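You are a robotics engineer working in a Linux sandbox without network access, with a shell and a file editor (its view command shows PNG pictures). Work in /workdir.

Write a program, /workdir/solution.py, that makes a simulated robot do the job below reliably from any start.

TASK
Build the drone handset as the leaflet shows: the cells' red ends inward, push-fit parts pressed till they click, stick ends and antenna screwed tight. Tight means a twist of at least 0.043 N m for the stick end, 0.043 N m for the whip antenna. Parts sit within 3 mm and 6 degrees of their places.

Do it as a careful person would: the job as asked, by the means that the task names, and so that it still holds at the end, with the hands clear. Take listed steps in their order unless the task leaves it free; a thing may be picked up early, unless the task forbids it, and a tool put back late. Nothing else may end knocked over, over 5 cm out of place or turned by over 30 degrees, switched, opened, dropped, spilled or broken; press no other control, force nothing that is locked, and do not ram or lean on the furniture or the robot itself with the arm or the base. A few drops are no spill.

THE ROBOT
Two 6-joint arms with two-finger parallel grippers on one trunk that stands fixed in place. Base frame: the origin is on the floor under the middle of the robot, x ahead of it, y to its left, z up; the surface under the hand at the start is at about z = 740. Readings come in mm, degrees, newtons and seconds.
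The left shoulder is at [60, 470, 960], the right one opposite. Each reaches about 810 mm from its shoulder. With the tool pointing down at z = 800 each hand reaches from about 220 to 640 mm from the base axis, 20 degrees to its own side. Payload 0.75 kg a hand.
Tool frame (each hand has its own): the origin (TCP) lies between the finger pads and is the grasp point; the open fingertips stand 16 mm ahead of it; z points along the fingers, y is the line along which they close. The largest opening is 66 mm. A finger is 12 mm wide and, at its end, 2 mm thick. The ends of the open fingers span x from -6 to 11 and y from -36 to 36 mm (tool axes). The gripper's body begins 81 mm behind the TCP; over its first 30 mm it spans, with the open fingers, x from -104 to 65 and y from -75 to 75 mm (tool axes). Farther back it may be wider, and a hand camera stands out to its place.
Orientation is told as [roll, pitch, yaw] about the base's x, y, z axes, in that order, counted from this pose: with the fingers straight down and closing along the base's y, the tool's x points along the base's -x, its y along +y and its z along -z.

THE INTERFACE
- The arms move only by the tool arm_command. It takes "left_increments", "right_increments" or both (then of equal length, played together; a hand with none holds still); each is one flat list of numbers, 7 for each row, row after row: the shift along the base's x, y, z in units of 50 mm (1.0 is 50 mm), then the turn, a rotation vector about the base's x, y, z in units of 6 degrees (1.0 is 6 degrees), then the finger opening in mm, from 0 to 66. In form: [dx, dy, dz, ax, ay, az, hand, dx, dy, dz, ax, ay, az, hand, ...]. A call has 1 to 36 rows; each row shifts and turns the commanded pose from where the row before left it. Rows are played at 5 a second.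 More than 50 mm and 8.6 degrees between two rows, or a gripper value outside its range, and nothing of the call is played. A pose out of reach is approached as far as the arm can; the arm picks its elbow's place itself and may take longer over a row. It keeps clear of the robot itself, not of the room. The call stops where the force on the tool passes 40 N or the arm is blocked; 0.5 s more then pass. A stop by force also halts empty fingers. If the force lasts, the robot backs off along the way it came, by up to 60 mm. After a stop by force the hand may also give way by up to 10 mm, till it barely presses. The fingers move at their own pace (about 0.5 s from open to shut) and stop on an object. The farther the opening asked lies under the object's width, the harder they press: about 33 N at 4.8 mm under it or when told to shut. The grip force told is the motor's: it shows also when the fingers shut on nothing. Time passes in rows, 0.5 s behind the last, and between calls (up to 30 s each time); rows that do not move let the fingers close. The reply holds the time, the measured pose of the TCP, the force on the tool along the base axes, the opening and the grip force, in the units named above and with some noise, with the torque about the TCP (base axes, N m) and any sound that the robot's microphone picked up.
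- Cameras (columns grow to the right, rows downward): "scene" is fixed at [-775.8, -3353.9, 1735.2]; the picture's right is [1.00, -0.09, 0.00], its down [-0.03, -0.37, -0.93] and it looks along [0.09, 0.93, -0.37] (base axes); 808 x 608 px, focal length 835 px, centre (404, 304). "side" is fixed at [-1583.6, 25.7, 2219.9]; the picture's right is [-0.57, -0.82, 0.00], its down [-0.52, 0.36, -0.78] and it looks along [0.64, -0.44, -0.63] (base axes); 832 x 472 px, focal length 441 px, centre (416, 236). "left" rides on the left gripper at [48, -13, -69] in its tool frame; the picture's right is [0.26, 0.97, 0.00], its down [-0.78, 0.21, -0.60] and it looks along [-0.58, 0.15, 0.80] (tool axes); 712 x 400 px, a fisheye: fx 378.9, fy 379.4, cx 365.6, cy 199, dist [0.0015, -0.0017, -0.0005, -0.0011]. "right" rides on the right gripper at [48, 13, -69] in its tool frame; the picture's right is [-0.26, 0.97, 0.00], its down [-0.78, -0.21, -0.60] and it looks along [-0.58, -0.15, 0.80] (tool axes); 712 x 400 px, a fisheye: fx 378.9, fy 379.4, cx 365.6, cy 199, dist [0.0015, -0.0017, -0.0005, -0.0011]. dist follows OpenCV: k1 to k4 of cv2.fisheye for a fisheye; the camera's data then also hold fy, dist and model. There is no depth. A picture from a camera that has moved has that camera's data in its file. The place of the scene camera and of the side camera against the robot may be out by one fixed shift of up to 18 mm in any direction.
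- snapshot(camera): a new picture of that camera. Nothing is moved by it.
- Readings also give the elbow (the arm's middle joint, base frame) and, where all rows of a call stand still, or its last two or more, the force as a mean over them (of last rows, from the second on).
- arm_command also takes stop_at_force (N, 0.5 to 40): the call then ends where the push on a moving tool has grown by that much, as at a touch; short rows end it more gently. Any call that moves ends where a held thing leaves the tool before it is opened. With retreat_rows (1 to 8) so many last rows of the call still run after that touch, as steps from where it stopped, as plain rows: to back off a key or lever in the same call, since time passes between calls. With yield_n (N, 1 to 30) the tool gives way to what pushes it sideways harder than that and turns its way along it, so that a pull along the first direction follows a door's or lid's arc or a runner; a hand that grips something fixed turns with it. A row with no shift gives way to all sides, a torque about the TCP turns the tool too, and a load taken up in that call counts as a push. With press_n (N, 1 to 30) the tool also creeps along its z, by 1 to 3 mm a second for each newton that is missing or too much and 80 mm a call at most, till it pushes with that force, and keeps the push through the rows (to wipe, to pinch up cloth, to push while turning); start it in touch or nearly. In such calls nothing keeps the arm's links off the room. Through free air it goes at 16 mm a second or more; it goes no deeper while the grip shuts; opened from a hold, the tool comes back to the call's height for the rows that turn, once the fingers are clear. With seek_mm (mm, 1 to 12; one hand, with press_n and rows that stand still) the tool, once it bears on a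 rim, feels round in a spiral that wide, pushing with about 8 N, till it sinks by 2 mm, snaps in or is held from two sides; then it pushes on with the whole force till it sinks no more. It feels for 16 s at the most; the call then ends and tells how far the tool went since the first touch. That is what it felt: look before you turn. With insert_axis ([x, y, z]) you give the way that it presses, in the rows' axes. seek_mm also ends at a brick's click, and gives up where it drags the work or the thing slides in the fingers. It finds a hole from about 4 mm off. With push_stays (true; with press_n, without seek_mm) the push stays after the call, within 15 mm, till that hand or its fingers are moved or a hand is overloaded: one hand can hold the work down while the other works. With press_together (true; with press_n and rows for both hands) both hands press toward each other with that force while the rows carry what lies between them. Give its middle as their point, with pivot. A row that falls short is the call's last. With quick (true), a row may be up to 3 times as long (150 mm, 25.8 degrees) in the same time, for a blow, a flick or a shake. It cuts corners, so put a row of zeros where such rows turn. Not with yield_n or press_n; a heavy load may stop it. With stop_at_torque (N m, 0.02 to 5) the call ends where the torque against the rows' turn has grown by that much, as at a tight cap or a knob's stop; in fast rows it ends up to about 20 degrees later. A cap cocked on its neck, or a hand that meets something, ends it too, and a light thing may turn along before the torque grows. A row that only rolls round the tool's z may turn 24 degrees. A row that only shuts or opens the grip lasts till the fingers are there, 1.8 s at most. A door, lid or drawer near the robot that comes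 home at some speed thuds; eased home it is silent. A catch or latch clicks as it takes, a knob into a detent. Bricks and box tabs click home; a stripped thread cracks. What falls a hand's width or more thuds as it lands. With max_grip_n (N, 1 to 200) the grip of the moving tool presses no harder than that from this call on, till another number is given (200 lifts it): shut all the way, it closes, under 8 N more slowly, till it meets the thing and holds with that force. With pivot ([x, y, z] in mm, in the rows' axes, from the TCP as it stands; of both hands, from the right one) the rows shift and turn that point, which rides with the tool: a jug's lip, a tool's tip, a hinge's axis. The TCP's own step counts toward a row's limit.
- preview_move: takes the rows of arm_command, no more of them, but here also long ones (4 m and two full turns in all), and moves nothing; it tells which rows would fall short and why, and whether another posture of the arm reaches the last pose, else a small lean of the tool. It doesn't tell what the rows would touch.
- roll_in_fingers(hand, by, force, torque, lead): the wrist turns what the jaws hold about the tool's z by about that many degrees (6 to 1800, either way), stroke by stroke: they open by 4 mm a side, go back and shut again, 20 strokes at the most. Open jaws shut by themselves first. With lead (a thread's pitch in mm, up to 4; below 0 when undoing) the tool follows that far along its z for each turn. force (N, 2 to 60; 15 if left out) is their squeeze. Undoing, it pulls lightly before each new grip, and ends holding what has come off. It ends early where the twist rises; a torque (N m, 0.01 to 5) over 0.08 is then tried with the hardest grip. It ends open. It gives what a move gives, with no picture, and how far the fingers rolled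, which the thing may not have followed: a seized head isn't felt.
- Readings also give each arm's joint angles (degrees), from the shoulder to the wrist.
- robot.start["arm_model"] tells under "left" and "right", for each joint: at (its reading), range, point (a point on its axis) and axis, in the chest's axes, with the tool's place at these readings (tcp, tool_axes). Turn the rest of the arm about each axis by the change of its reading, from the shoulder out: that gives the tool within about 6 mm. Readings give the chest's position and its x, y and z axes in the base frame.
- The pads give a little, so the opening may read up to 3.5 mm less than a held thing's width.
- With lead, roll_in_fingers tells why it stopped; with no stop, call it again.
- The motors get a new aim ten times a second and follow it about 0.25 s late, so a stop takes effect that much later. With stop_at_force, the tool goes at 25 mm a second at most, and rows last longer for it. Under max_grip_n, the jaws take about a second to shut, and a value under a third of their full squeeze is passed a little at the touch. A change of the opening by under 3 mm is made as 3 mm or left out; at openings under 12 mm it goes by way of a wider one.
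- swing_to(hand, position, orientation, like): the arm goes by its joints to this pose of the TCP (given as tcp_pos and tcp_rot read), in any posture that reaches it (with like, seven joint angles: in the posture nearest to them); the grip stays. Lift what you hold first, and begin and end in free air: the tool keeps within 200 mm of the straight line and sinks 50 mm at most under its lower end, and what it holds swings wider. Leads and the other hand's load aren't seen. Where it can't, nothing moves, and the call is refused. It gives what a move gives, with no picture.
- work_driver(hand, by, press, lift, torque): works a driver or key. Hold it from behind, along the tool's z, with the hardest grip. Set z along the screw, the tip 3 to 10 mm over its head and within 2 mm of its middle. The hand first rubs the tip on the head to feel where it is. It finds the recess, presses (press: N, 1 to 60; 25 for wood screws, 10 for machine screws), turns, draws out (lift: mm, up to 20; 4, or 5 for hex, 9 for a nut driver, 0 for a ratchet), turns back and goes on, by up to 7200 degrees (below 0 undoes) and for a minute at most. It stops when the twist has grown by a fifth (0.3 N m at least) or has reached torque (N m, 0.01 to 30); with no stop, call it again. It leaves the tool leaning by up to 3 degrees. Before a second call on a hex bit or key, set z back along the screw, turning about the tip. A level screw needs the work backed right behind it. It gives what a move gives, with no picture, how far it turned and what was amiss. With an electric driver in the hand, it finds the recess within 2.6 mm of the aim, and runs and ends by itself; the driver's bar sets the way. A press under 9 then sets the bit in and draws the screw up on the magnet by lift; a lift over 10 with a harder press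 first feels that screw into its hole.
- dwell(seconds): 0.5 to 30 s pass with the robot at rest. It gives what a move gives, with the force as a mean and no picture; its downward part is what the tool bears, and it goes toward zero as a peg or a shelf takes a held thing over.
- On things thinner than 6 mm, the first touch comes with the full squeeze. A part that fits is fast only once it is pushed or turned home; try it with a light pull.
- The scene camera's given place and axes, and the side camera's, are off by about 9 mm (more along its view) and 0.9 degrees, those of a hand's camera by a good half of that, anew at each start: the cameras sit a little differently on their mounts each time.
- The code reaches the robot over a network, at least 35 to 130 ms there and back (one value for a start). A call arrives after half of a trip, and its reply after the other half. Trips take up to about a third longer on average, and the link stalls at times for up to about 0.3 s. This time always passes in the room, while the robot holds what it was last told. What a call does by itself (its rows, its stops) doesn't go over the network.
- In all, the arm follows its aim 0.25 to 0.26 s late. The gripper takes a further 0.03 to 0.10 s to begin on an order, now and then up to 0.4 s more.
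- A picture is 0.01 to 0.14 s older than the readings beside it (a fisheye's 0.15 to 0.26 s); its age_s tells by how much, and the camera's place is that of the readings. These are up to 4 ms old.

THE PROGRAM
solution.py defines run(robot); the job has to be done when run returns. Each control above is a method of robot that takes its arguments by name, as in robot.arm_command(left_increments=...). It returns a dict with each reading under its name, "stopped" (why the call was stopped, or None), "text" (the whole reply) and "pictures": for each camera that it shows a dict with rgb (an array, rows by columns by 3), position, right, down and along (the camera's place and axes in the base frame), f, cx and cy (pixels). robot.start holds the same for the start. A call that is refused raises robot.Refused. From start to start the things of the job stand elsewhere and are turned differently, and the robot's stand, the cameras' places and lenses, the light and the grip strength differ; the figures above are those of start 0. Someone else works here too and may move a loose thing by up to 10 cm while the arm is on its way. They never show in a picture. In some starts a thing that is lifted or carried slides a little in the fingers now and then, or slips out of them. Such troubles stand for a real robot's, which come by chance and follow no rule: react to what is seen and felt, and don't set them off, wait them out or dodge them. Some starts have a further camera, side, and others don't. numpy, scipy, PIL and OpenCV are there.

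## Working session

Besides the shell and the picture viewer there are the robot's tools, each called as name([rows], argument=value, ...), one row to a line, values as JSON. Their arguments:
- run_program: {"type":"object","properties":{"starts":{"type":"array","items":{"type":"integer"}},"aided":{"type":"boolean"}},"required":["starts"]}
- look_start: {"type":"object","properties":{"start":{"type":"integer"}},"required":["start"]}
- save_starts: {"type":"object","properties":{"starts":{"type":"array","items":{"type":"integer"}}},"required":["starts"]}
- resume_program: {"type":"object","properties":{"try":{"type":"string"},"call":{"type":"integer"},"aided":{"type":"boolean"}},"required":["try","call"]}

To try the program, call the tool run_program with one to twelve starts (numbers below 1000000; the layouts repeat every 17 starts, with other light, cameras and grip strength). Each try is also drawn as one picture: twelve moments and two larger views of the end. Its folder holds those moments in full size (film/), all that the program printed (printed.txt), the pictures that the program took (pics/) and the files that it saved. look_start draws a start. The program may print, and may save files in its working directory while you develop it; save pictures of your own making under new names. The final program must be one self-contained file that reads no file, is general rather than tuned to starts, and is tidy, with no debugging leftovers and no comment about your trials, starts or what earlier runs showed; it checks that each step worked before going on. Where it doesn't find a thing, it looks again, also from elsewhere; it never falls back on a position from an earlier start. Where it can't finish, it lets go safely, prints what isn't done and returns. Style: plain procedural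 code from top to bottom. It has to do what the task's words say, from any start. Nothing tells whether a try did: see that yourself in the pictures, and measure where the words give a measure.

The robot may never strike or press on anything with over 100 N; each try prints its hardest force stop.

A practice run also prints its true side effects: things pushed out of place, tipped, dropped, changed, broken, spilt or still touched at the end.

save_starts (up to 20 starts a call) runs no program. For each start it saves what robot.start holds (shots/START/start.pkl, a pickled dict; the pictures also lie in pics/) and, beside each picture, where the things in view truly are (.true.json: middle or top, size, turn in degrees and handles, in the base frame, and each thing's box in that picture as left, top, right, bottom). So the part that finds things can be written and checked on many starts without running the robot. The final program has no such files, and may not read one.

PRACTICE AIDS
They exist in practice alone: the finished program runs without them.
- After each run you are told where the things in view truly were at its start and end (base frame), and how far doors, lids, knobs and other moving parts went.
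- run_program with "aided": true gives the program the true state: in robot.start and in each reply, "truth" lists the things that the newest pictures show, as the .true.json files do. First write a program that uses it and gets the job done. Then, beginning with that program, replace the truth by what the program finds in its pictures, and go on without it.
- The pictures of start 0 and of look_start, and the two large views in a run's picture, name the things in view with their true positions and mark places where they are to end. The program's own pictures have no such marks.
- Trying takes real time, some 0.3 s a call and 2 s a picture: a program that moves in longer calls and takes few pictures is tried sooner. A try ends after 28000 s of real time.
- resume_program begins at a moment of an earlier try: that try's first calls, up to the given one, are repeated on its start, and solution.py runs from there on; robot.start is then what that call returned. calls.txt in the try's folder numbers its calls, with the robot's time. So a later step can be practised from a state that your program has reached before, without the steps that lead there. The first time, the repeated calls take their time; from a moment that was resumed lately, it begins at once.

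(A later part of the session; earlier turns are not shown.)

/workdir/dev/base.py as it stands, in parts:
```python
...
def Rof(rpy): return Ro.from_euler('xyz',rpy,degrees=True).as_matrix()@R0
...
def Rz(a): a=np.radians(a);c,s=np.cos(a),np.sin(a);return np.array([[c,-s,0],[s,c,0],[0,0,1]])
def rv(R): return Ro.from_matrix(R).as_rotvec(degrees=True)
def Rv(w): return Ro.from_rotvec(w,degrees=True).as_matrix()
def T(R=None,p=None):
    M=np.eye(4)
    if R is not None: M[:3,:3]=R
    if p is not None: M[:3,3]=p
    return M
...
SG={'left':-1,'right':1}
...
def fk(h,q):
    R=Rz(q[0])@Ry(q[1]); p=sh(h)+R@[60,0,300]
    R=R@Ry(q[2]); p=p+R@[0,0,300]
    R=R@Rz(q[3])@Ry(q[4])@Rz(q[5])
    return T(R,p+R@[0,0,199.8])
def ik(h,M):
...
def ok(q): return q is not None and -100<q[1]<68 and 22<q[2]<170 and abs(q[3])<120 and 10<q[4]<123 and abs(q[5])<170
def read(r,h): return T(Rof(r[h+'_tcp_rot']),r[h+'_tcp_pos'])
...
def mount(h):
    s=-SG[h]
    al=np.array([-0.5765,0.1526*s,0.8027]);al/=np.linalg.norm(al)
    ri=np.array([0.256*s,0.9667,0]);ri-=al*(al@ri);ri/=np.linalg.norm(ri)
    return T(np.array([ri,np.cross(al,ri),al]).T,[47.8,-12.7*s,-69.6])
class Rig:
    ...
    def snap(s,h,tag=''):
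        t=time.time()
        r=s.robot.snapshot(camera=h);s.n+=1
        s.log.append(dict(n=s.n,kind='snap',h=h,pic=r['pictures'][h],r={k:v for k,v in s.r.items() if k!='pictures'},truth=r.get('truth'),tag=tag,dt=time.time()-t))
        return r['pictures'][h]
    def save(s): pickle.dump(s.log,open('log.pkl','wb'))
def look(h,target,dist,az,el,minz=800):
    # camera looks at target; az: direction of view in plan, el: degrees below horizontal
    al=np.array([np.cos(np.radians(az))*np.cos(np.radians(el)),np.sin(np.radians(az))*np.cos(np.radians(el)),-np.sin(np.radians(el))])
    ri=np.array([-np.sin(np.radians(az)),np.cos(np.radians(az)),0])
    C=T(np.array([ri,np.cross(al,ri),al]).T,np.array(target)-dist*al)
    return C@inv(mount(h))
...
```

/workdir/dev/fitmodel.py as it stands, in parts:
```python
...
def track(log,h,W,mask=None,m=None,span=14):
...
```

run_program(starts=[5])

```text
start 5: the program ran to its end; ended at 53 s after 81 calls; force stops 0; side effects: none; picture: runs/005_start5/film.png
truly, at the start (base frame, mm): main board middle [590.0, 298.0, 746.0], turned -3.0 degrees; round speaker middle [407.0, -189.0, 745.0], turned -96.0 degrees; round cell middle [629.0, -75.0, 749.0], turned -95.0 degrees; stick gimbal middle [398.0, 409.0, 763.0], turned -99.0 degrees; round cell middle [599.0, 76.0, 749.0], turned 87.0 degrees; stick gimbal middle [327.0, 201.0, 763.0], turned -180.0 degrees; radio module middle [393.0, -2.0, 747.0], turned 92.0 degrees; cooling fan middle [426.0, -275.0, 744.0], turned -91.0 degrees; display middle [489.0, -300.0, 750.0], turned -114.0 degrees; stick end middle [261.0, -212.0, 746.0], turned -167.0 degrees; trim knob middle [281.0, -27.0, 747.0], turned -73.0 degrees; stick end middle [573.0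, 11.0, 746.0], turned 35.0 degrees; trim knob middle [316.0, -197.0, 747.0], turned -172.0 degrees; toggle switch middle [336.0, 26.0, 747.0], turned -178.0 degrees; toggle switch middle [556.0, -288.0, 747.0], turned 97.0 degrees; toggle switch middle [327.0, 71.0, 747.0], turned 151.0 degrees
truly, at the end (base frame, mm): main board middle [590.0, 298.0, 746.0], turned -3.0 degrees; round speaker middle [407.0, -189.0, 745.0], turned -96.0 degrees; round cell middle [629.0, -75.0, 749.0], turned -95.0 degrees; stick gimbal middle [398.0, 409.0, 763.0], turned -99.0 degrees; round cell middle [599.0, 76.0, 749.0], turned 87.0 degrees; stick gimbal middle [327.0, 201.0, 763.0], turned -180.0 degrees; radio module middle [393.0, -2.0, 747.0], turned 92.0 degrees; cooling fan middle [426.0, -275.0, 744.0], turned -91.0 degrees; display middle [489.0, -300.0, 750.0], turned -114.0 degrees; stick end middle [261.0, -212.0, 746.0], turned -167.0 degrees; trim knob middle [281.0, -27.0, 747.0], turned -73.0 degrees; stick end middle [573.0, 11.0, 746.0], turned 35.0 degrees; trim knob middle [316.0, -197.0, 747.0], turned -172.0 degrees; toggle switch middle [336.0, 26.0, 747.0], turned -178.0 degrees; toggle switch middle [556.0, -288.0, 747.0], turned 97.0 degrees; toggle switch middle [327.0, 71.0, 747.0], turned 151.0 degrees
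```

```bash
cd /workdir; cat > /tmp/a.py <<'EOF'
import sys,glob;sys.path.insert(0,'/workdir/dev')
from fitmodel import *
f=sorted(glob.glob('runs/*_start5/log.pkl'))[-1]
L=pickle.load(open(f,'rb'))
S=[l for l in L if l['kind']=='snap']
W=T(Rz(-91),[463,124,740])
track(S,'left',W);pickle.dump(L,open(f,'wb'))
A=Rz(-45);prev=None
for l in L[1:]:
    if l['kind']=='move': d=l['rows'][:,:3].sum(0)*50;continue
    P=read(l['r'],'left');Tt=W@inv(l['M'])@inv(mount('left'));q=ik('left',P)
    if prev is None: P0,T0,q0=P,Tt,q
    print(A.T@d,'read',A.T@(P[:3,3]-P0[:3,3]),'true',A.T@(Tt[:3,3]-T0[:3,3]),A.T@rv(Tt[:3,:3]@P[:3,:3].T),'q',(q-q0).round(1),'F',(A.T@l['r']['left_ft_force']).round(0),round(l['score'],2));prev=P
EOF
python3 /tmp/a.py
```

```text
[  35.92  106.63 -167.5 ] read [0. 0. 0.] true [0. 0. 0.] [-3.62 -0.94  0.5 ] q [0. 0. 0. 0. 0. 0.] F [-9. -1.  2.] 0.61
[0. 0. 0.] read [0.21 0.07 0.1 ] true [0.16 0.08 0.01] [-3.61 -0.98  0.51] q [ 0.   0.  -0.1  0.   0.   0. ] F [-10.  -2.   2.] 0.61
[0. 0. 0.] read [0.35 0.21 0.1 ] true [ 0.33  0.22 -0.03] [-3.62 -1.01  0.5 ] q [ 0.   0.1 -0.1  0.   0.1  0. ] F [-10.  -2.   1.] 0.61
[0. 0. 0.] read [0.64 0.21 0.1 ] true [ 0.46  0.29 -0.  ] [-3.6  -1.03  0.5 ] q [ 0.   0.1 -0.2  0.   0.1  0. ] F [-8. -1.  2.] 0.6
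[ 1.5 -0.   0. ] read [ 3.11  0.57 -0.1 ] true [ 3.    0.57 -0.21] [-3.59 -1.05  0.48] q [ 0.   0.4 -0.8 -0.   0.2  0. ] F [-9. -0.  1.] 0.61
[ 1.5 -0.   0. ] read [4.6  0.78 0.7 ] true [4.43 0.67 0.68] [-3.56 -0.89  0.46] q [ 0.1  0.6 -1.2 -0.   0.4  0.1] F [-10.  -0.   2.] 0.6
[ 1.5 -0.   0. ] read [5.73 1.06 0.3 ] true [5.78 0.81 0.13] [-3.55 -0.97  0.44] q [ 0.1  0.9 -1.7 -0.   0.6  0.1] F [-10.  -2.   3.] 0.61
[ 1.5 -0.   0. ] read [ 7.    1.06 -0.3 ] true [ 6.97  1.12 -0.39] [-3.64 -0.94  0.43] q [ 0.1  1.2 -2.1 -0.   0.7  0.1] F [-11.  -2.   1.] 0.63
[ 1.5 -0.   0. ] read [8.77 1.41 0.7 ] true [8.81 1.2  0.41] [-3.6  -0.96  0.41] q [ 0.1  1.4 -2.8 -0.   1.2  0.1] F [-10.  -1.   1.] 0.61
[ 1.5 -0.   0. ] read [10.18  1.56  0.  ] true [10.08  1.47 -0.2 ] [-3.68 -0.9   0.38] q [ 0.1  1.7 -3.2 -0.   1.3  0.1] F [-11.  -1.   1.] 0.62
[-1.5  0.   0. ] read [10.18  1.56  0.  ] true [10.09  1.47 -0.28] [-3.63 -0.93  0.4 ] q [ 0.1  1.7 -3.2 -0.   1.3  0.1] F [ 0. -1.  0.] 0.63
[-1.5  0.   0. ] read [10.61  1.7  -0.4 ] true [10.55  1.69 -0.62] [-3.63 -0.99  0.41] q [ 0.1  1.8 -3.2 -0.   1.2  0.1] F [ 3. -0.  2.] 0.61
[-1.5  0.   0. ] read [ 8.84  1.77 -2.2 ] true [ 8.82  1.52 -2.26] [-3.59 -1.    0.44] q [ 0.1  1.7 -2.8  0.   1.   0.1] F [6. 1. 0.] 0.62
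[-1.5  0.   0. ] read [ 5.87  1.48 -5.  ] true [ 5.94  1.34 -5.16] [-3.6  -0.96  0.5 ] q [ 0.1  1.7 -2.   0.   0.6  0.1] F [ 8. -1. -1.] 0.61
[-1.5  0.   0. ] read [ 4.6   1.34 -6.7 ] true [ 4.47  1.28 -6.88] [-3.55 -1.01  0.54] q [ 0.1  1.7 -1.6  0.   0.3  0.1] F [ 9. -0. -2.] 0.59
[-1.5  0.   0. ] read [ 2.69  1.27 -8.7 ] true [ 2.57  1.3  -8.6 ] [-3.62 -1.08  0.58] q [ 0.1  1.7 -1.3  0.1  0.2  0.1] F [12.  0. -3.] 0.58
[0.  1.5 0. ] read [ 2.62  1.34 -8.6 ] true [ 2.41  1.29 -8.51] [-3.57 -1.12  0.59] q [ 0.1  1.7 -1.3  0.1  0.2  0.2] F [10.  0. -3.] 0.55
[0.  1.5 0. ] read [ 2.19  3.32 -8.2 ] true [ 2.32  3.18 -8.37] [-3.6  -1.11  0.59] q [ 0.3  1.6 -1.2  0.1  0.2  0.5] F [ 7. -1. -3.] 0.59
[0.  1.5 0. ] read [ 2.33  4.31 -8.  ] true [ 2.4   4.24 -8.18] [-3.61 -1.04  0.55] q [ 0.5  1.6 -1.2  0.1  0.1  0.6] F [11.  0. -2.] 0.59
[0.  1.5 0. ] read [ 2.33  6.15 -7.8 ] true [ 2.22  6.19 -8.06] [-3.6  -1.06  0.58] q [ 0.7  1.6 -1.2  0.1  0.2  0.8] F [ 5. -0. -4.] 0.6
[0.  1.5 0. ] read [ 1.98  7.78 -7.9 ] true [ 2.11  8.   -7.98] [-3.59 -1.1   0.52] q [ 0.9  1.5 -1.2  0.1  0.1  0.9] F [ 5. -0. -2.] 0.6
[0.  1.5 0. ] read [ 1.84  9.76 -7.6 ] true [ 2.01  9.95 -7.83] [-3.61 -1.01  0.54] q [ 1.1  1.5 -1.1  0.1  0.   1.2] F [ 4. -1. -3.] 0.62
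[-0.  -1.5  0. ] read [ 1.77  9.83 -7.5 ] true [ 1.97 10.08 -7.75] [-3.64 -1.04  0.55] q [ 1.1  1.4 -1.1  0.1  0.   1.2] F [ 6.  1. -3.] 0.61
[-0.  -1.5  0. ] read [ 1.77  9.83 -7.3 ] true [ 1.97 10.04 -7.59] [-3.62 -1.05  0.55] q [ 1.1  1.4 -1.1  0.1  0.1  1.2] F [ 5.  1. -4.] 0.62
[-0.  -1.5  0. ] read [ 1.77  9.83 -7.2 ] true [ 1.96  9.97 -7.43] [-3.63 -1.03  0.49] q [ 1.1  1.4 -1.1  0.1  0.1  1.1] F [ 8.  2. -2.] 0.62
[-0.  -1.5  0. ] read [ 1.7   9.62 -7.1 ] true [ 1.89  9.72 -7.41] [-3.61 -1.08  0.52] q [ 1.1  1.4 -1.   0.1  0.1  0.9] F [ 7.  2. -3.] 0.62
[-0.  -1.5  0. ] read [ 1.77  8.27 -7.2 ] true [ 1.85  8.53 -7.39] [-3.64 -1.12  0.49] q [ 0.9  1.4 -1.1  0.1  0.2  0.8] F [ 8.  1. -3.] 0.62
[-0.  -1.5  0. ] read [ 1.7   6.79 -7.3 ] true [ 1.6   6.86 -7.48] [-3.57 -1.12  0.6 ] q [ 0.7  1.4 -1.1  0.1  0.2  0.7] F [ 8.  2. -3.] 0.61
[0.  0.  1.5] read [ 1.7   6.36 -7.2 ] true [ 1.6   6.34 -7.27] [-3.59 -1.09  0.58] q [ 0.7  1.4 -1.1  0.1  0.2  0.7] F [ 8.  1. -3.] 0.6
[0.  0.  1.5] read [ 1.27  5.8  -6.9 ] true [ 1.24  5.87 -7.08] [-3.62 -1.07  0.58] q [ 0.6  1.3 -1.   0.1  0.3  0.6] F [ 8.  2. -4.] 0.6
[0.  0.  1.5] read [-0.14  5.23 -6.8 ] true [ 0.02  5.47 -6.86] [-3.57 -1.06  0.6 ] q [ 0.6  1.3 -1.   0.   0.7  0.6] F [ 5.  1. -5.] 0.59
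[0.  0.  1.5] read [ 0.    5.52 -5.2 ] true [-0.13  5.32 -5.42] [-3.67 -1.03  0.56] q [ 0.6  1.1 -1.   0.1  0.8  0.5] F [ 5.  1. -5.] 0.59
[0.  0.  1.5] read [-0.42  5.37 -3.9 ] true [-0.41  5.17 -4.04] [-3.6  -1.11  0.53] q [ 0.6  1.  -1.   0.   1.   0.6] F [ 4.  1. -4.] 0.58
[0.  0.  1.5] read [-0.28  4.95 -2.1 ] true [-0.43  5.   -2.17] [-3.57 -1.03  0.48] q [ 0.6  0.8 -1.   0.   1.1  0.6] F [ 5.  2. -5.] 0.6
[ 0.   0.  -1.5] read [-0.21  4.88 -1.8 ] true [-0.29  4.86 -2.06] [-3.67 -1.15  0.47] q [ 0.5  0.8 -1.   0.1  1.2  0.5] F [ 6.  1. -4.] 0.62
[ 0.   0.  -1.5] read [ 0.42  5.09 -1.6 ] true [ 0.58  4.78 -1.49] [-3.54 -1.01  0.5 ] q [ 0.6  0.7 -1.   0.1  1.   0.5] F [ 6.  0. -2.] 0.59
[ 0.   0.  -1.5] read [ 0.78  5.02 -1.5 ] true [ 0.93  4.86 -1.43] [-3.6  -0.99  0.49] q [ 0.6  0.7 -0.9  0.1  0.8  0.5] F [ 4.  1. -3.] 0.61
[ 0.   0.  -1.5] read [ 1.84  4.95 -1.5 ] true [ 1.92  4.93 -1.41] [-3.57 -0.97  0.47] q [ 0.5  0.7 -0.9  0.   0.5  0.5] F [ 6.  2. -1.] 0.6
[ 0.   0.  -1.5] read [ 2.12  4.95 -1.5 ] true [ 2.31  4.89 -1.36] [-3.56 -1.07  0.47] q [ 0.5  0.7 -1.   0.   0.5  0.5] F [ 2.  1. -0.] 0.61
[ 0.   0.  -1.5] read [ 3.18  5.16 -1.4 ] true [ 3.28  5.05 -1.37] [-3.68 -1.03  0.47] q [ 0.5  0.7 -1.   0.1  0.2  0.5] F [5. 1. 0.] 0.61
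```

```bash
cd /workdir; cat >> dev/base.py <<'EOF'
def cmdto(g,h,M,gap=None,hold=2,step=30,**kw):
    if not hasattr(g,'c'): g.c={k:read(g.robot.start,k) for k in SG}
    if gap is not None: g.g[h]=gap
    C=g.c[h];q0=ik(h,C);q1=ik(h,M)
    n=int(max(1,np.ceil(np.linalg.norm(M[:3,3]-C[:3,3])/step),np.ceil(max(np.abs(q1-q0).max(),np.linalg.norm(rv(M[:3,:3]@C[:3,:3].T)))/6)))
    while True:
        Ms=[C]+[fk(h,q0+(q1-q0)*(i+1)/n) for i in range(n)]
        rows=[list((b[:3,3]-a[:3,3])/50)+list(rv(b[:3,:3]@a[:3,:3].T)/6)+[g.g[h]] for a,b in zip(Ms,Ms[1:])]
        if max(np.linalg.norm(r[3:6]) for r in rows)<1.4 and max(np.linalg.norm(r[:3]) for r in rows)<.95: break
        n+=1
    rows+=[[0]*6+[g.g[h]]]*hold
    while rows:
        r=g.rows(h,rows[:36],**kw);rows=rows[36:]
    g.c[h]=M;g.log[-1]['cmd']=M
    return r
EOF
cat > solution.py <<'EOF'
import sys;sys.path.insert(0,'/workdir/dev')
from base import *
def run(robot):
    g=Rig(robot);rng=np.random.default_rng(int(abs(robot.start['left_tcp_pos'][0])*10))
    park={'right':T(Rof([0,0,0]),[300,-400,1000]),'left':T(Rof([0,0,0]),[300,480,1000])}
    for h,o,N in (('left','right',36),('right','left',20)):
        cmdto(g,o,park[o]);k=0
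        while k<N:
            c=np.array([465,120,745])+rng.uniform(-60,60,3)*[1,1,0]
            az=rng.uniform(-170,60) if h=='left' else rng.uniform(0,150)
            M=look(h,c,rng.uniform(170,330),az,rng.uniform(25,85))
            M=M@T(Rv(mount(h)[:3,2]*rng.uniform(-25,25)))
            q=ik(h,M)
            if not ok(q) or q[2]<28 or q[1]>62 or M[2,3]<835 or M[0,3]>540 or M[0,3]<260 or M[2,2]>-0.6 or (M@mount(h))[0,3]>580 or abs(q[5])>150 or not 20<q[4]<115: continue
            k+=1
            cmdto(g,h,M);g.snap(h)
            if k%2==0:
                cmdto(g,h,fk(h,q+rng.uniform(-2.5,2.5,6)));g.snap(h)
        print(h,sum('short' in l['r']['text'] for l in g.log if l['kind']=='move'))
    g.save()
EOF
```

```text
(no output)
```

run_program(starts=[5,3,8,0], aided=true)

```text
start 5: the program ran to its end; ended at 257 s after 171 calls; force stops 0; side effects: none; picture: runs/006_start5/film.png
truly, at the start (base frame, mm): main board middle [590.0, 298.0, 746.0], turned -3.0 degrees; round speaker middle [407.0, -189.0, 745.0], turned -96.0 degrees; round cell middle [629.0, -75.0, 749.0], turned -95.0 degrees; stick gimbal middle [398.0, 409.0, 763.0], turned -99.0 degrees; round cell middle [599.0, 76.0, 749.0], turned 87.0 degrees; stick gimbal middle [327.0, 201.0, 763.0], turned -180.0 degrees; radio module middle [393.0, -2.0, 747.0], turned 92.0 degrees; cooling fan middle [426.0, -275.0, 744.0], turned -91.0 degrees; display middle [489.0, -300.0, 750.0], turned -114.0 degrees; stick end middle [261.0, -212.0, 746.0], turned -167.0 degrees; trim knob middle [281.0, -27.0, 747.0], turned -73.0 degrees; stick end middle [573.0, 11.0, 746.0], turned 35.0 degrees; trim knob middle [316.0, -197.0, 747.0], turned -172.0 degrees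; toggle switch middle [336.0, 26.0, 747.0], turned -178.0 degrees; toggle switch middle [556.0, -288.0, 747.0], turned 97.0 degrees; toggle switch middle [327.0, 71.0, 747.0], turned 151.0 degrees
truly, at the end (base frame, mm): main board middle [590.0, 298.0, 746.0], turned -3.0 degrees; round cell middle [629.0, -75.0, 749.0], turned -95.0 degrees; stick gimbal middle [398.0, 409.0, 763.0], turned -99.0 degrees; round cell middle [599.0, 76.0, 749.0], turned 87.0 degrees; stick gimbal middle [331.0, 126.0, 763.0], turned 180.0 degrees; radio module middle [393.0, -2.0, 747.0], turned 92.0 degrees; display middle [489.0, -300.0, 750.0], turned -114.0 degrees; trim knob middle [281.0, -27.0, 747.0], turned -73.0 degrees; stick end middle [573.0, 11.0, 746.0], turned 35.0 degrees; toggle switch middle [336.0, 26.0, 747.0], turned -178.0 degrees; toggle switch middle [327.0, 71.0, 747.0], turned 151.0 degrees; toggle switch middle [307.0, -118.0, 747.0], turned -20.0 degrees; handset front shell middle [605.0, 435.0, 755.0], turned 2.0 degrees; whip antenna middle [493.0, -224.0, 786.0], turned -87.0 degrees; handset back shell middle [460.0, 120.0, 763.0], turned -90.0 degrees; cell rest middle [370.0, -60.0, 746.0], turned -90.0 degrees
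left 0
right 0

start 3: the program ran to its end; ended at 244 s after 171 calls; force stops 0; side effects: none; picture: runs/006_start3/film.png
truly, at the start (base frame, mm): main board middle [524.0, 270.0, 746.0], turned -48.0 degrees; round speaker middle [349.0, 49.0, 745.0], turned -91.0 degrees; round cell middle [380.0, -222.0, 749.0], turned 117.0 degrees; stick gimbal middle [425.0, 231.0, 763.0], turned -72.0 degrees; round cell middle [633.0, 156.0, 749.0], turned 107.0 degrees; stick gimbal middle [329.0, 276.0, 763.0], turned 9.0 degrees; radio module middle [561.0, 141.0, 747.0], turned -80.0 degrees; cooling fan middle [434.0, -203.0, 744.0], turned -134.0 degrees; display middle [269.0, -131.0, 750.0], turned -78.0 degrees; stick end middle [594.0, -33.0, 746.0], turned 147.0 degrees; trim knob middle [455.0, -312.0, 747.0], turned -44.0 degrees; stick end middle [360.0, 16.0, 746.0], turned 83.0 degrees; trim knob middle [346.0, -300.0, 747.0], turned 57.0 degrees; toggle switch middle [564.0, 86.0, 747.0], turned 44.0 degrees; toggle switch middle [680.0, -276.0, 747.0], turned -87.0 degrees; toggle switch middle [591.0, 33.0, 747.0], turned 167.0 degrees
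truly, at the end (base frame, mm): main board middle [524.0, 270.0, 746.0], turned -48.0 degrees; round speaker middle [349.0, 49.0, 745.0], turned -91.0 degrees; round cell middle [380.0, -222.0, 749.0], turned 117.0 degrees; stick gimbal middle [425.0, 231.0, 763.0], turned -72.0 degrees; round cell middle [633.0, 156.0, 749.0], turned 107.0 degrees; stick gimbal middle [329.0, 276.0, 763.0], turned 9.0 degrees; radio module middle [561.0, 141.0, 747.0], turned -80.0 degrees; cooling fan middle [434.0, -203.0, 744.0], turned -134.0 degrees; display middle [269.0, -131.0, 750.0], turned -78.0 degrees; stick end middle [594.0, -33.0, 746.0], turned 147.0 degrees; stick end middle [360.0, 16.0, 746.0], turned 83.0 degrees; toggle switch middle [564.0, 86.0, 747.0], turned 44.0 degrees; toggle switch middle [680.0, -276.0, 747.0], turned -87.0 degrees; toggle switch middle [591.0, 33.0, 747.0], turned 167.0 degrees; toggle switch middle [481.0, -364.0, 747.0], turned 34.0 degrees; handset front shell middle [521.0, 451.0, 755.0], turned 78.0 degrees
left 0
right 0

start 8: the program ran to its end; ended at 241 s after 170 calls; force stops 0; side effects: none; picture: runs/006_start8/film.png
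truly, at the start (base frame, mm): main board middle [484.0, 489.0, 746.0], turned -10.0 degrees; round speaker middle [404.0, -274.0, 745.0], turned -100.0 degrees; round cell middle [416.0, 238.0, 749.0], turned 122.0 degrees; stick gimbal middle [434.0, 377.0, 763.0], turned 29.0 degrees; round cell middle [650.0, 112.0, 749.0], turned 28.0 degrees; stick gimbal middle [321.0, 418.0, 763.0], turned -80.0 degrees; radio module middle [380.0, 56.0, 747.0], turned -141.0 degrees; cooling fan middle [359.0, -50.0, 744.0], turned 0.0 degrees; display middle [349.0, -244.0, 750.0], turned 13.0 degrees; stick end middle [484.0, -207.0, 746.0], turned 154.0 degrees; trim knob middle [343.0, -307.0, 747.0], turned -19.0 degrees; stick end middle [628.0, -389.0, 746.0], turned 21.0 degrees; trim knob middle [388.0, -333.0, 747.0], turned -15.0 degrees; toggle switch middle [539.0, -366.0, 747.0], turned 33.0 degrees; toggle switch middle [684.0, -322.0, 747.0], turned -113.0 degrees; toggle switch middle [667.0, -160.0, 747.0], turned -65.0 degrees
truly, at the end (base frame, mm): main board middle [484.0, 489.0, 746.0], turned -10.0 degrees; round cell middle [416.0, 238.0, 749.0], turned 122.0 degrees; stick gimbal middle [434.0, 377.0, 763.0], turned 29.0 degrees; round cell middle [650.0, 112.0, 749.0], turned 28.0 degrees; stick gimbal middle [321.0, 418.0, 763.0], turned -80.0 degrees; radio module middle [380.0, 56.0, 747.0], turned -141.0 degrees; cooling fan middle [359.0, -50.0, 744.0], turned 0.0 degrees; display middle [349.0, -244.0, 750.0], turned 13.0 degrees; stick end middle [484.0, -207.0, 746.0], turned 154.0 degrees; toggle switch middle [684.0, -322.0, 747.0], turned -113.0 degrees; toggle switch middle [667.0, -160.0, 747.0], turned -65.0 degrees; toggle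 switch middle [401.0, -195.0, 747.0], turned -99.0 degrees; handset front shell middle [650.0, 453.0, 755.0], turned 103.0 degrees; whip antenna middle [565.0, -295.0, 786.0], turned -87.0 degrees; cell rest middle [420.0, -110.0, 746.0], turned -90.0 degrees; handset back shell middle [510.0, 70.0, 763.0], turned -90.0 degrees
left 0
right 0

start 0: the program ran to its end; ended at 267 s after 170 calls; force stops 0; side effects: none; picture: runs/006_start0/film.png
truly, at the start (base frame, mm): main board middle [421.0, 426.0, 746.0], turned 0.0 degrees; round speaker middle [618.0, -272.0, 745.0], turned 94.0 degrees; round cell middle [297.0, 37.0, 749.0], turned -15.0 degrees; stick gimbal middle [301.0, 244.0, 763.0], turned 25.0 degrees; round cell middle [418.0, -312.0, 749.0], turned -152.0 degrees; stick gimbal middle [453.0, 294.0, 763.0], turned 137.0 degrees; radio module middle [348.0, -215.0, 747.0], turned 148.0 degrees; cooling fan middle [309.0, -163.0, 744.0], turned 69.0 degrees; display middle [315.0, 105.0, 750.0], turned -74.0 degrees; stick end middle [469.0, -6.0, 746.0], turned 66.0 degrees; trim knob middle [276.0, -219.0, 747.0], turned -139.0 degrees; stick end middle [531.0, -123.0, 746.0], turned 154.0 degrees; trim knob middle [587.0, 44.0, 747.0], turned -115.0 degrees; toggle switch middle [369.0, -132.0, 747.0], turned -133.0 degrees; toggle switch middle [426.0, -168.0, 747.0], turned 70.0 degrees; toggle switch middle [545.0, 263.0, 747.0], turned 115.0 degrees
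truly, at the end (base frame, mm): main board middle [421.0, 426.0, 746.0], turned 0.0 degrees; round speaker middle [618.0, -272.0, 745.0], turned 94.0 degrees; round cell middle [297.0, 37.0, 749.0], turned -15.0 degrees; stick gimbal middle [301.0, 244.0, 763.0], turned 25.0 degrees; round cell middle [418.0, -312.0, 749.0], turned -152.0 degrees; stick gimbal middle [453.0, 294.0, 763.0], turned 137.0 degrees; radio module middle [348.0, -215.0, 747.0], turned 148.0 degrees; cooling fan middle [309.0, -163.0, 744.0], turned 69.0 degrees; display middle [315.0, 105.0, 750.0], turned -74.0 degrees; stick end middle [469.0, -6.0, 746.0], turned 66.0 degrees; trim knob middle [276.0, -219.0, 747.0], turned -139.0 degrees; stick end middle [531.0, -123.0, 746.0], turned 154.0 degrees; trim knob middle [587.0, 44.0, 747.0], turned -115.0 degrees; toggle switch middle [369.0, -132.0, 747.0], turned -133.0 degrees; toggle switch middle [426.0, -168.0, 747.0], turned 70.0 degrees; toggle switch middle [545.0, 263.0, 747.0], turned 115.0 degrees
left 0
right 0
```

```bash
cd /workdir; ls -ld --time-style=full-iso runs/*; ls -l --time-style=full-iso runs/00[6-9]*/{solution.py,log.pkl}
```

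```text
drwxr-xr-x 3 agent agent 4096 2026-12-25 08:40:59.206581813 +0000 runs/002_start1
drwxr-xr-x 4 agent agent 4096 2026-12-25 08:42:21.478581813 +0000 runs/003_start0
drwxr-xr-x 4 agent agent 4096 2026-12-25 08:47:58.298581813 +0000 runs/004_start5
drwxr-xr-x 4 agent agent 4096 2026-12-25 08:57:52.642581813 +0000 runs/005_start5
drwxr-xr-x 4 agent agent 4096 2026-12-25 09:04:56.066581813 +0000 runs/006_start0
drwxr-xr-x 4 agent agent 4096 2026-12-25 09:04:47.298581813 +0000 runs/006_start3
drwxr-xr-x 4 agent agent 4096 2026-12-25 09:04:54.490581813 +0000 runs/006_start5
drwxr-xr-x 4 agent agent 4096 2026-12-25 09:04:38.710581813 +0000 runs/006_start8
-rw-r--r-- 1 agent agent 72472274 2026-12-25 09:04:42.026581813 +0000 runs/006_start0/log.pkl
-rw-r--r-- 1 agent agent     1071 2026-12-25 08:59:20.932146589 +0000 runs/006_start0/solution.py
-rw-r--r-- 1 agent agent 72471819 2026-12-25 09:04:34.422581813 +0000 runs/006_start3/log.pkl
-rw-r--r-- 1 agent agent     1071 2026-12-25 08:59:20.702782367 +0000 runs/006_start3/solution.py
-rw-r--r-- 1 agent agent 72474941 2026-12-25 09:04:41.070581813 +0000 runs/006_start5/log.pkl
-rw-r--r-- 1 agent agent     1071 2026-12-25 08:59:21.351339072 +0000 runs/006_start5/solution.py
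-rw-r--r-- 1 agent agent 72466990 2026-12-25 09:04:24.706581813 +0000 runs/006_start8/log.pkl
-rw-r--r-- 1 agent agent     1071 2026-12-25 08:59:20.082581813 +0000 runs/006_start8/solution.py
```

```bash
cd /workdir; cat > /tmp/a.py <<'EOF'
import sys,glob;sys.path.insert(0,'/workdir/dev')
from fitmodel import *
for s in map(int,sys.argv[1:]):
    f=f'runs/006_start{s}/log.pkl'
    L=pickle.load(open(f,'rb'))
    sh_=[t for l in L if l['kind']=='snap' for t in l['truth'] if 'back' in t['name']]
    print(s,sh_[:1])
    W=T(Rz(sh_[0]['yaw']),sh_[0]['centre'][:2]+[740]) if sh_ else T(Rz(-90),{3:[460,80,740],0:[470,130,740]}[s])
    for h in SG:
        S=[l for l in L if l['kind']=='snap' and l['h']==h]
        track(S,h,W,span=26)
        print(np.array([l['score'] for l in S]))
    for l in L:
        if 'pic' in l: l['pic']={k:v for k,v in l['pic'].items() if k!='rgb'}
    pickle.dump((L,W),open(f'dev/kin{s}.pkl','wb'))
EOF
python3 /tmp/a.py 5 3 > /tmp/o1 & python3 /tmp/a.py 8 0 >/tmp/o2; wait; cat /tmp/o1 /tmp/o2
cat > /tmp/b.py <<'EOF'
import sys,glob;sys.path.insert(0,'/workdir/dev')
from base import *
def jac(h,q):
    M=fk(h,q);J=np.zeros((6,6))
    for j in range(6):
        d=q.copy();d[j]+=1e-3;N=fk(h,d);J[:3,j]=(N[:3,3]-M[:3,3])/1000/np.radians(1e-3);J[3:,j]=rv(N[:3,:3]@M[:3,:3].T)/1e-3
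    return J
for s in (5,3,8,0):
    L,W=pickle.load(open(f'dev/kin{s}.pkl','rb'))
    for h in SG:
        mv=[l for l in L if l['kind']=='move' and l['h']==h and 'cmd' in l]
        q=np.array([ik(h,read(l['r'],h)) for l in mv]);qc=np.array([ik(h,l['cmd']) for l in mv])
        tau=np.array([jac(h,a).T@np.r_[l['r'][h+'_ft_force'],l['r'][h+'_moment']] for a,l in zip(q,mv)])
        e=(qc-q)[1:];d=np.diff(q,axis=0);tau=tau[1:]
        print(s,h)
        for j in range(6):
            up,dn=e[d[:,j]>.4,j],e[d[:,j]<-.4,j];k=np.polyfit(e[:,j],tau[:,j],1)
            print(f'  j{j} up {up.mean():.2f}±{up.std():.2f} dn {dn.mean():.2f}±{dn.std():.2f}  tau={k[0]:.3f}e+{k[1]:.2f} res {np.std(tau[:,j]-np.polyval(k,e[:,j])):.2f}')
EOF
python3 /tmp/b.py
```

```text
5 [{'name': 'handset back shell', 'centre': [460.0, 120.0, 763.0], 'size': [184.0, 140.0, 46.0], 'yaw': -90.0, 'tilt': 0, 'foot_top_z': [740.0, 786.0]}]
[0.6  0.35 0.35 0.18 0.55 0.58 0.57 0.2  0.13 0.56 0.35 0.35 0.54 0.61 0.6  0.63 0.57 0.6  0.54 0.59 0.59 0.33 0.55 0.56 0.56 0.54 0.57 0.58 0.57 0.56 0.59 0.66 0.67 0.61 0.53 0.36 0.41 0.55 0.45
 0.59 0.55 0.58 0.38 0.59 0.6  0.38 0.31 0.31 0.55 0.56 0.55 0.59 0.2  0.19]
[0.59 0.59 0.58 0.58 0.56 0.56 0.55 0.59 0.6  0.55 0.61 0.63 0.57 0.64 0.61 0.6  0.56 0.54 0.59 0.57 0.58 0.58 0.37 0.52 0.42 0.38 0.6  0.58 0.55 0.45]
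3 [{'name': 'handset back shell', 'centre': [460.0, 70.0, 763.0], 'size': [184.0, 140.0, 46.0], 'yaw': -90.0, 'tilt': 0, 'foot_top_z': [740.0, 786.0]}]
[0.54 0.52 0.52 0.62 0.57 0.55 0.51 0.55 0.55 0.6  0.54 0.58 0.53 0.58 0.56 0.56 0.56 0.55 0.5  0.52 0.51 0.51 0.56 0.55 0.6  0.51 0.5  0.57 0.62 0.6  0.32 0.53 0.55 0.54 0.55 0.56 0.26 0.57 0.57
 0.54 0.6  0.57 0.52 0.56 0.56 0.61 0.54 0.53 0.56 0.29 0.31 0.56 0.54 0.55]
[0.55 0.52 0.34 0.59 0.61 0.55 0.57 0.62 0.61 0.56 0.59 0.58 0.57 0.56 0.56 0.55 0.56 0.56 0.58 0.55 0.56 0.58 0.57 0.57 0.55 0.59 0.58 0.56 0.57 0.55]
8 [{'name': 'handset back shell', 'centre': [510.0, 70.0, 763.0], 'size': [184.0, 140.0, 46.0], 'yaw': -90.0, 'tilt': 0, 'foot_top_z': [740.0, 786.0]}]
[0.28 0.65 0.65 0.63 0.62 0.65 0.19 0.62 0.63 0.16 0.35 0.44 0.17 0.26 0.23 0.67 0.18 0.18 0.15 0.21 0.2  0.36 0.67 0.65 0.67 0.6  0.59 0.23 0.61 0.35 0.29 0.21 0.23 0.13 0.26 0.61 0.2  0.59 0.62
 0.63 0.64 0.63 0.63 0.57 0.35 0.46 0.65 0.66 0.35 0.63 0.63 0.46 0.63 0.61]
[0.33 0.55 0.26 0.55 0.6  0.59 0.58 0.24 0.2  0.54 0.23 0.25 0.31 0.55 0.53 0.58 0.62 0.59 0.55 0.55 0.58 0.3  0.55 0.57 0.55 0.31 0.31 0.57 0.55 0.54]
0 []
[0.15 0.23 0.2  0.39 0.16 0.14 0.49 0.22 0.44 0.21 0.28 0.21 0.2  0.17 0.16 0.28 0.49 0.23 0.12 0.22 0.2  0.17 0.25 0.45 0.35 0.15 0.15 0.13 0.29 0.56 0.48 0.21 0.2  0.22 0.2  0.22 0.23 0.53 0.51
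 0.25 0.42 0.38 0.52 0.28 0.21 0.23 0.22 0.23 0.3  0.51 0.52 0.19 0.5  0.5 ]
[0.64 0.58 0.57 0.59 0.62 0.61 0.59 0.64 0.63 0.61 0.58 0.56 0.59 0.64 0.63 0.59 0.65 0.63 0.35 0.62 0.62 0.64 0.59 0.59 0.58 0.55 0.29 0.2  0.6  0.6 ]
5 left
  j0 up 0.02±0.29 dn -0.41±0.37  tau=-0.532e+-0.05 res 0.61
  j1 up 0.35±0.81 dn -0.98±1.16  tau=0.009e+0.59 res 0.90
  j2 up 0.83±1.17 dn -0.38±2.19  tau=-0.424e+0.35 res 2.55
  j3 up 0.84±0.87 dn 0.31±0.63  tau=-0.021e+-0.01 res 0.20
  j4 up -0.96±1.77 dn -1.50±1.72  tau=0.305e+0.54 res 1.96
  j5 up -0.32±0.70 dn -0.55±0.68  tau=-0.006e+0.01 res 0.10
5 right
  j0 up 0.62±0.21 dn 0.23±0.18  tau=-0.257e+0.17 res 0.79
  j1 up -0.09±0.68 dn -1.81±0.51  tau=0.270e+0.85 res 1.18
  j2 up 1.05±0.82 dn -0.41±1.07  tau=-1.417e+0.09 res 2.54
  j3 up -0.78±0.46 dn -1.41±0.58  tau=0.031e+0.01 res 0.21
  j4 up -0.57±1.27 dn -1.12±1.04  tau=0.687e+0.39 res 2.35
  j5 up 1.25±0.72 dn 0.58±0.51  tau=-0.046e+0.04 res 0.09
3 left
  j0 up -0.12±0.35 dn -0.39±0.39  tau=-0.318e+-0.20 res 0.62
  j1 up 0.20±0.83 dn -0.82±0.65  tau=0.224e+0.81 res 1.22
  j2 up 0.62±1.13 dn -0.57±1.36  tau=-0.739e+0.47 res 3.03
  j3 up 0.90±0.94 dn 0.20±0.78  tau=-0.090e+0.02 res 0.23
  j4 up -1.05±1.43 dn -0.99±1.56  tau=0.086e+0.33 res 2.27
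  j5 up -0.40±0.79 dn -0.60±0.73  tau=-0.013e+-0.01 res 0.10
3 right
  j0 up 0.51±0.16 dn 0.14±0.13  tau=-0.719e+0.41 res 0.58
  j1 up 0.39±0.87 dn -1.00±0.50  tau=0.374e+0.90 res 0.91
  j2 up -0.04±0.93 dn -1.07±1.68  tau=-0.749e+-0.36 res 2.80
  j3 up -0.66±0.48 dn -1.16±0.44  tau=-0.031e+-0.02 res 0.18
  j4 up -0.06±1.13 dn -0.96±1.49  tau=0.100e+-0.01 res 2.39
  j5 up 1.05±0.56 dn 0.29±0.53  tau=-0.057e+0.04 res 0.09
8 left
  j0 up -0.09±0.29 dn -0.50±0.27  tau=-0.211e+-0.04 res 0.52
  j1 up 0.29±0.78 dn -0.82±0.77  tau=0.159e+0.70 res 1.10
  j2 up 1.06±1.12 dn -0.61±1.24  tau=-1.063e+0.64 res 2.57
  j3 up 0.86±0.92 dn 0.31±1.09  tau=0.001e+0.02 res 0.23
  j4 up -0.70±1.44 dn -1.48±1.57  tau=0.342e+0.71 res 2.02
  j5 up -0.33±1.40 dn -0.60±0.64  tau=-0.005e+-0.00 res 0.09
8 right
  j0 up 0.54±0.14 dn 0.09±0.13  tau=-0.780e+0.21 res 0.40
  j1 up -0.28±1.25 dn -1.20±0.27  tau=-0.523e+0.12 res 1.38
  j2 up -0.23±1.48 dn 0.10±2.58  tau=0.315e+0.06 res 2.93
  j3 up -0.92±0.25 dn -1.06±0.45  tau=-0.040e+-0.05 res 0.17
  j4 up -0.81±1.72 dn -0.63±1.67  tau=-0.575e+-0.41 res 2.19
  j5 up 0.89±0.39 dn 0.44±0.53  tau=-0.072e+0.04 res 0.08
0 left
  j0 up -0.04±0.20 dn -0.33±0.27  tau=-0.895e+-0.16 res 0.64
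  j1 up -0.47±2.01 dn -1.05±0.66  tau=-0.103e+0.49 res 0.98
  j2 up 0.71±0.95 dn 0.71±3.31  tau=0.011e+0.18 res 2.83
  j3 up 0.48±0.75 dn 0.30±0.86  tau=-0.098e+0.04 res 0.21
  j4 up -1.51±2.40 dn -1.12±1.48  tau=-0.157e+-0.16 res 2.11
  j5 up -0.22±0.70 dn -0.17±0.66  tau=0.005e+-0.01 res 0.09
0 right
  j0 up 0.56±0.16 dn 0.22±0.16  tau=-0.403e+-0.08 res 0.47
  j1 up 0.07±1.37 dn -1.12±0.62  tau=0.409e+0.95 res 1.43
  j2 up 0.30±1.19 dn -0.08±2.56  tau=-0.547e+0.40 res 3.16
  j3 up -1.22±0.64 dn -1.49±0.55  tau=-0.080e+-0.12 res 0.13
  j4 up -0.73±1.96 dn -1.14±1.13  tau=0.277e+0.52 res 2.68
  j5 up 1.14±0.78 dn 0.77±0.73  tau=-0.023e+0.01 res 0.09
```

```bash
cd /workdir; cat >> dev/base.py <<'EOF'
def jac(h,q):
    M=fk(h,q);J=np.zeros((6,6))
    for j in range(6):
        d=q.copy();d[j]+=1e-3;N=fk(h,d);J[:3,j]=(N[:3,3]-M[:3,3])/1000/np.radians(1e-3);J[3:,j]=rv(N[:3,:3]@M[:3,:3].T)/1e-3
    return J
EOF
cat > /tmp/b.py <<'EOF'
import sys,glob;sys.path.insert(0,'/workdir/dev')
from base import *
from scipy.optimize import least_squares
for s in (5,3,8,0):
    L,W=pickle.load(open(f'dev/kin{s}.pkl','rb'))
    S=pickle.load(open(f'shots/{s}/start.pkl','rb'))
    for h in SG:
        mv=[l for l in L if l['kind']=='move' and l['h']==h and 'cmd' in l]
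        q=np.array([ik(h,read(l['r'],h)) for l in mv]);d=np.diff(q,axis=0);big=np.abs(d)>.5
        def E(x): 
            return (np.array([ik(h,T(l['cmd'][:3,:3]@Rv(x[3:6]),l['cmd'][:3,3]+x[:3])) for l in mv])-q)[1:]
        def res(x): return ((E(x)-x[6:12]*np.sign(d)-x[12:18])*big).ravel()
        o=least_squares(res,np.zeros(18),loss='soft_l1',f_scale=.2);x=o.x
        r=o.fun.reshape(-1,6)
        print(s,h,S[h+'_tcp_rot'],'off',x[:6],'dead',x[6:12],'bias',x[12:],'sd',r.std(0))
        if s==5 and h=='left':
            e=E(x)
            for i in range(24): print(q[i+1].round(0),d[i].round(0),e[i],mv[i+1]['r'][h+'_ft_force'])
EOF
python3 /tmp/b.py
```

```text
5 left [1.0, 0.7, -0.1] off [-0.91 -1.25 11.    1.08 -0.91  5.97] dead [0.3  0.57 0.33 0.17 0.11 0.28] bias [-0.08 -1.3  -0.42 -0.04  0.14  5.86] sd [0.12 0.25 0.28 0.18 0.22 0.19]
[-26.  12. 117. -31.  43.  49.] [  4. -15.  32. -19. -32.  30.] [ 0.32 -1.84  0.3  -0.34 -0.21  6.37] [7.0, -4.3, -2.5]
[-28.  10. 119. -31.  42.  50.] [-1. -1.  3.  1. -1.  1.] [-0.34 -1.77  0.16 -0.1  -0.05  6.09] [8.2, -3.1, -2.6]
[ -62.   46.   59.   15.   69. -101.] [ -34.   35.  -61.   45.   27. -151.] [-0.44 -0.83 -0.53  0.26 -0.12  5.35] [-5.9, 12.7, -0.3]
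[-41.  40.  65.  17.  64. 140.] [ 21.  -6.   7.   2.  -5. 241.] [ 0.08 -2.32 -0.06  0.42 -0.23  5.82] [7.6, -7.0, -3.0]
[-40.  39.  66.  15.  62. 139.] [ 1. -0.  0. -2. -2. -1.] [ 0.08 -2.39  0.19  0.07 -0.46  5.32] [9.6, -8.4, -0.9]
[-40.  29.  71.  19.  92.  84.] [  0. -11.   5.   4.  30. -55.] [ 0.11 -2.19  0.11  0.04  0.06  5.7 ] [9.3, -7.0, -0.2]
[-65.  56.  42.  20. 100. -80.] [ -25.   28.  -29.    1.    8. -164.] [-0.46 -0.92 -0.42  0.2   0.13  5.52] [-7.4, 15.9, 0.6]
[-67.  58.  41.  22. 100. -79.] [-3.  1. -1.  2.  0.  1.] [-0.18 -0.95 -0.3   0.24 -0.15  5.95] [-4.0, 10.4, 0.6]
[-45.  56.  30.  19. 105. 110.] [ 22.  -2. -10.  -3.   5. 189.] [ 0.12 -2.14 -0.8   0.09  0.09  6.29] [0.1, 0.0, -4.7]
[-23.   7. 111.  -7.  60.  70.] [ 23. -49.  81. -26. -45. -40.] [ 0.5  -1.44  0.03 -0.41 -0.09  5.95] [7.9, -4.5, -0.9]
[-23.   6. 109.  -8.  58.  71.] [ 0. -1. -2. -1. -2.  1.] [-0.19 -1.56 -0.67 -0.35 -0.    6.26] [1.4, -1.3, -4.0]
[-47.  61.  36.  23. 101.  69.] [-25.  55. -73.  30.  43.  -2.] [-0.38 -0.72 -0.78  0.32  0.4   5.53] [-11.9, 14.0, 0.8]
[-13.  15. 113. -21.  36. 109.] [ 34. -46.  77. -44. -65.  41.] [ 0.39 -1.71 -0.09 -0.62  0.21  6.49] [7.8, -3.8, -2.8]
[-14.  16. 115. -23.  36. 112.] [-1.  1.  2. -2. -0.  2.] [-0.55 -0.61 -0.02  0.05  0.13  5.76] [1.8, 0.0, 4.2]
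[-31.  17. 102.  -1.  62.  37.] [-17.   1. -13.  22.  26. -74.] [-0.47 -0.88 -0.68  0.17  0.17  5.47] [-5.0, 5.2, -2.5]
[-31.  54.  30.  -5. 115.  31.] [  0.  38. -71.  -4.  53.  -6.] [-0.14 -1.04 -0.04 -0.39 -0.14  5.76] [-13.6, 9.6, -2.9]
[-29.  54.  31.  -3. 117.  31.] [ 2. -0.  1.  2.  2. -0.] [-0.02 -1.91 -0.53  0.1   0.48  5.46] [10.5, -5.8, -0.2]
[-43.  43.  59. -17.  88. -32.] [-14. -11.  28. -14. -29. -63.] [-0.44 -2.07 -0.17 -0.3   0.08  5.43] [11.3, -11.2, -1.5]
[-45.  38.  61.  17. 107.  49.] [-2. -5.  2. 34. 19. 81.] [-0.58 -1.99 -0.4   0.14  0.29  6.05] [8.0, -6.7, -0.6]
[-46.  38.  61.  19. 107.  48.] [-1. -0.  0.  2. -0. -1.] [-0.41 -0.74 -1.09  0.13  0.33  5.54] [-6.4, 8.4, -1.4]
[-53.  24.  96. -10.  52. -47.] [ -7. -15.  35. -29. -56. -95.] [-0.62 -1.88  0.04  0.01 -0.45  5.16] [7.0, -7.4, -1.8]
[-52.  28.  77.  27.  85.  83.] [  1.   4. -18.  38.  33. 129.] [ 0.13 -0.47 -0.99  0.46  0.43  6.12] [-6.8, 7.1, -1.8]
[-54.  28.  78.  27.  84.  82.] [-2.  0.  0. -1. -1. -1.] [-0.35 -0.6  -0.28  0.21  0.2   5.77] [-1.6, 3.0, 1.6]
[-41.  47.  58.  -6. 100. -10.] [ 14.  19. -19. -33.  16. -92.] [ 0.34 -0.72 -0.67 -0.26  0.05  5.63] [-10.5, 9.9, 0.3]
5 right [-0.9, 0.9, 0.2] off [-0.27  0.66  9.24 -0.95 -0.89 -5.57] dead [0.23 0.77 0.48 0.25 0.16 0.3 ] bias [ 0.09 -1.66 -0.13  0.09  0.08 -5.44] sd [0.12 0.23 0.36 0.14 0.3  0.18]
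3 left [1.1, 0.8, -0.3] off [ 1.6  -0.17  9.71  0.97 -1.04 12.53] dead [0.17 0.58 0.49 0.16 0.11 0.36] bias [ 0.1  -1.05 -0.6  -0.1   0.01 12.56] sd [0.1  0.2  0.22 0.15 0.19 0.17]
3 right [-0.9, 0.7, 0.3] off [ -0.45  -0.51  11.07  -0.81  -1.13 -38.29] dead [0.2  0.73 0.42 0.15 0.05 0.24] bias [ -0.05  -1.59  -0.53   0.21   0.13 -38.4 ] sd [0.09 0.15 0.27 0.2  0.21 0.24]
8 left [1.1, 0.7, -0.1] off [  0.89  -0.1   11.01   1.28  -0.31 -28.46] dead [0.27 0.62 0.55 0.17 0.13 0.26] bias [  0.06  -1.08  -0.85  -0.02   0.39 -28.37] sd [0.12 0.28 0.31 0.16 0.23 0.2 ]
8 right [-0.7, 0.7, 0.2] off [-0.97  1.42  8.19 -1.04 -0.9   8.48] dead [0.24 0.78 0.27 0.14 0.09 0.35] bias [ 0.14 -1.43 -0.43  0.15 -0.3   8.62] sd [0.09 0.18 0.44 0.18 0.26 0.15]
0 left [1.0, 0.7, -0.1] off [ 1.46 -0.93 11.51  0.82 -1.05 25.89] dead [0.24 0.68 0.46 0.16 0.14 0.26] bias [ 0.02 -1.15 -0.89 -0.01  0.42 25.92] sd [0.1  0.21 0.29 0.15 0.21 0.24]
0 right [-1.0, 0.9, 0.3] off [ -0.32  -0.14  11.72  -0.93  -1.1  -14.93] dead [0.19 0.71 0.4  0.15 0.1  0.28] bias [  0.    -1.54  -0.44   0.02  -0.05 -14.95] sd [0.1  0.24 0.44 0.14 0.32 0.13]
```

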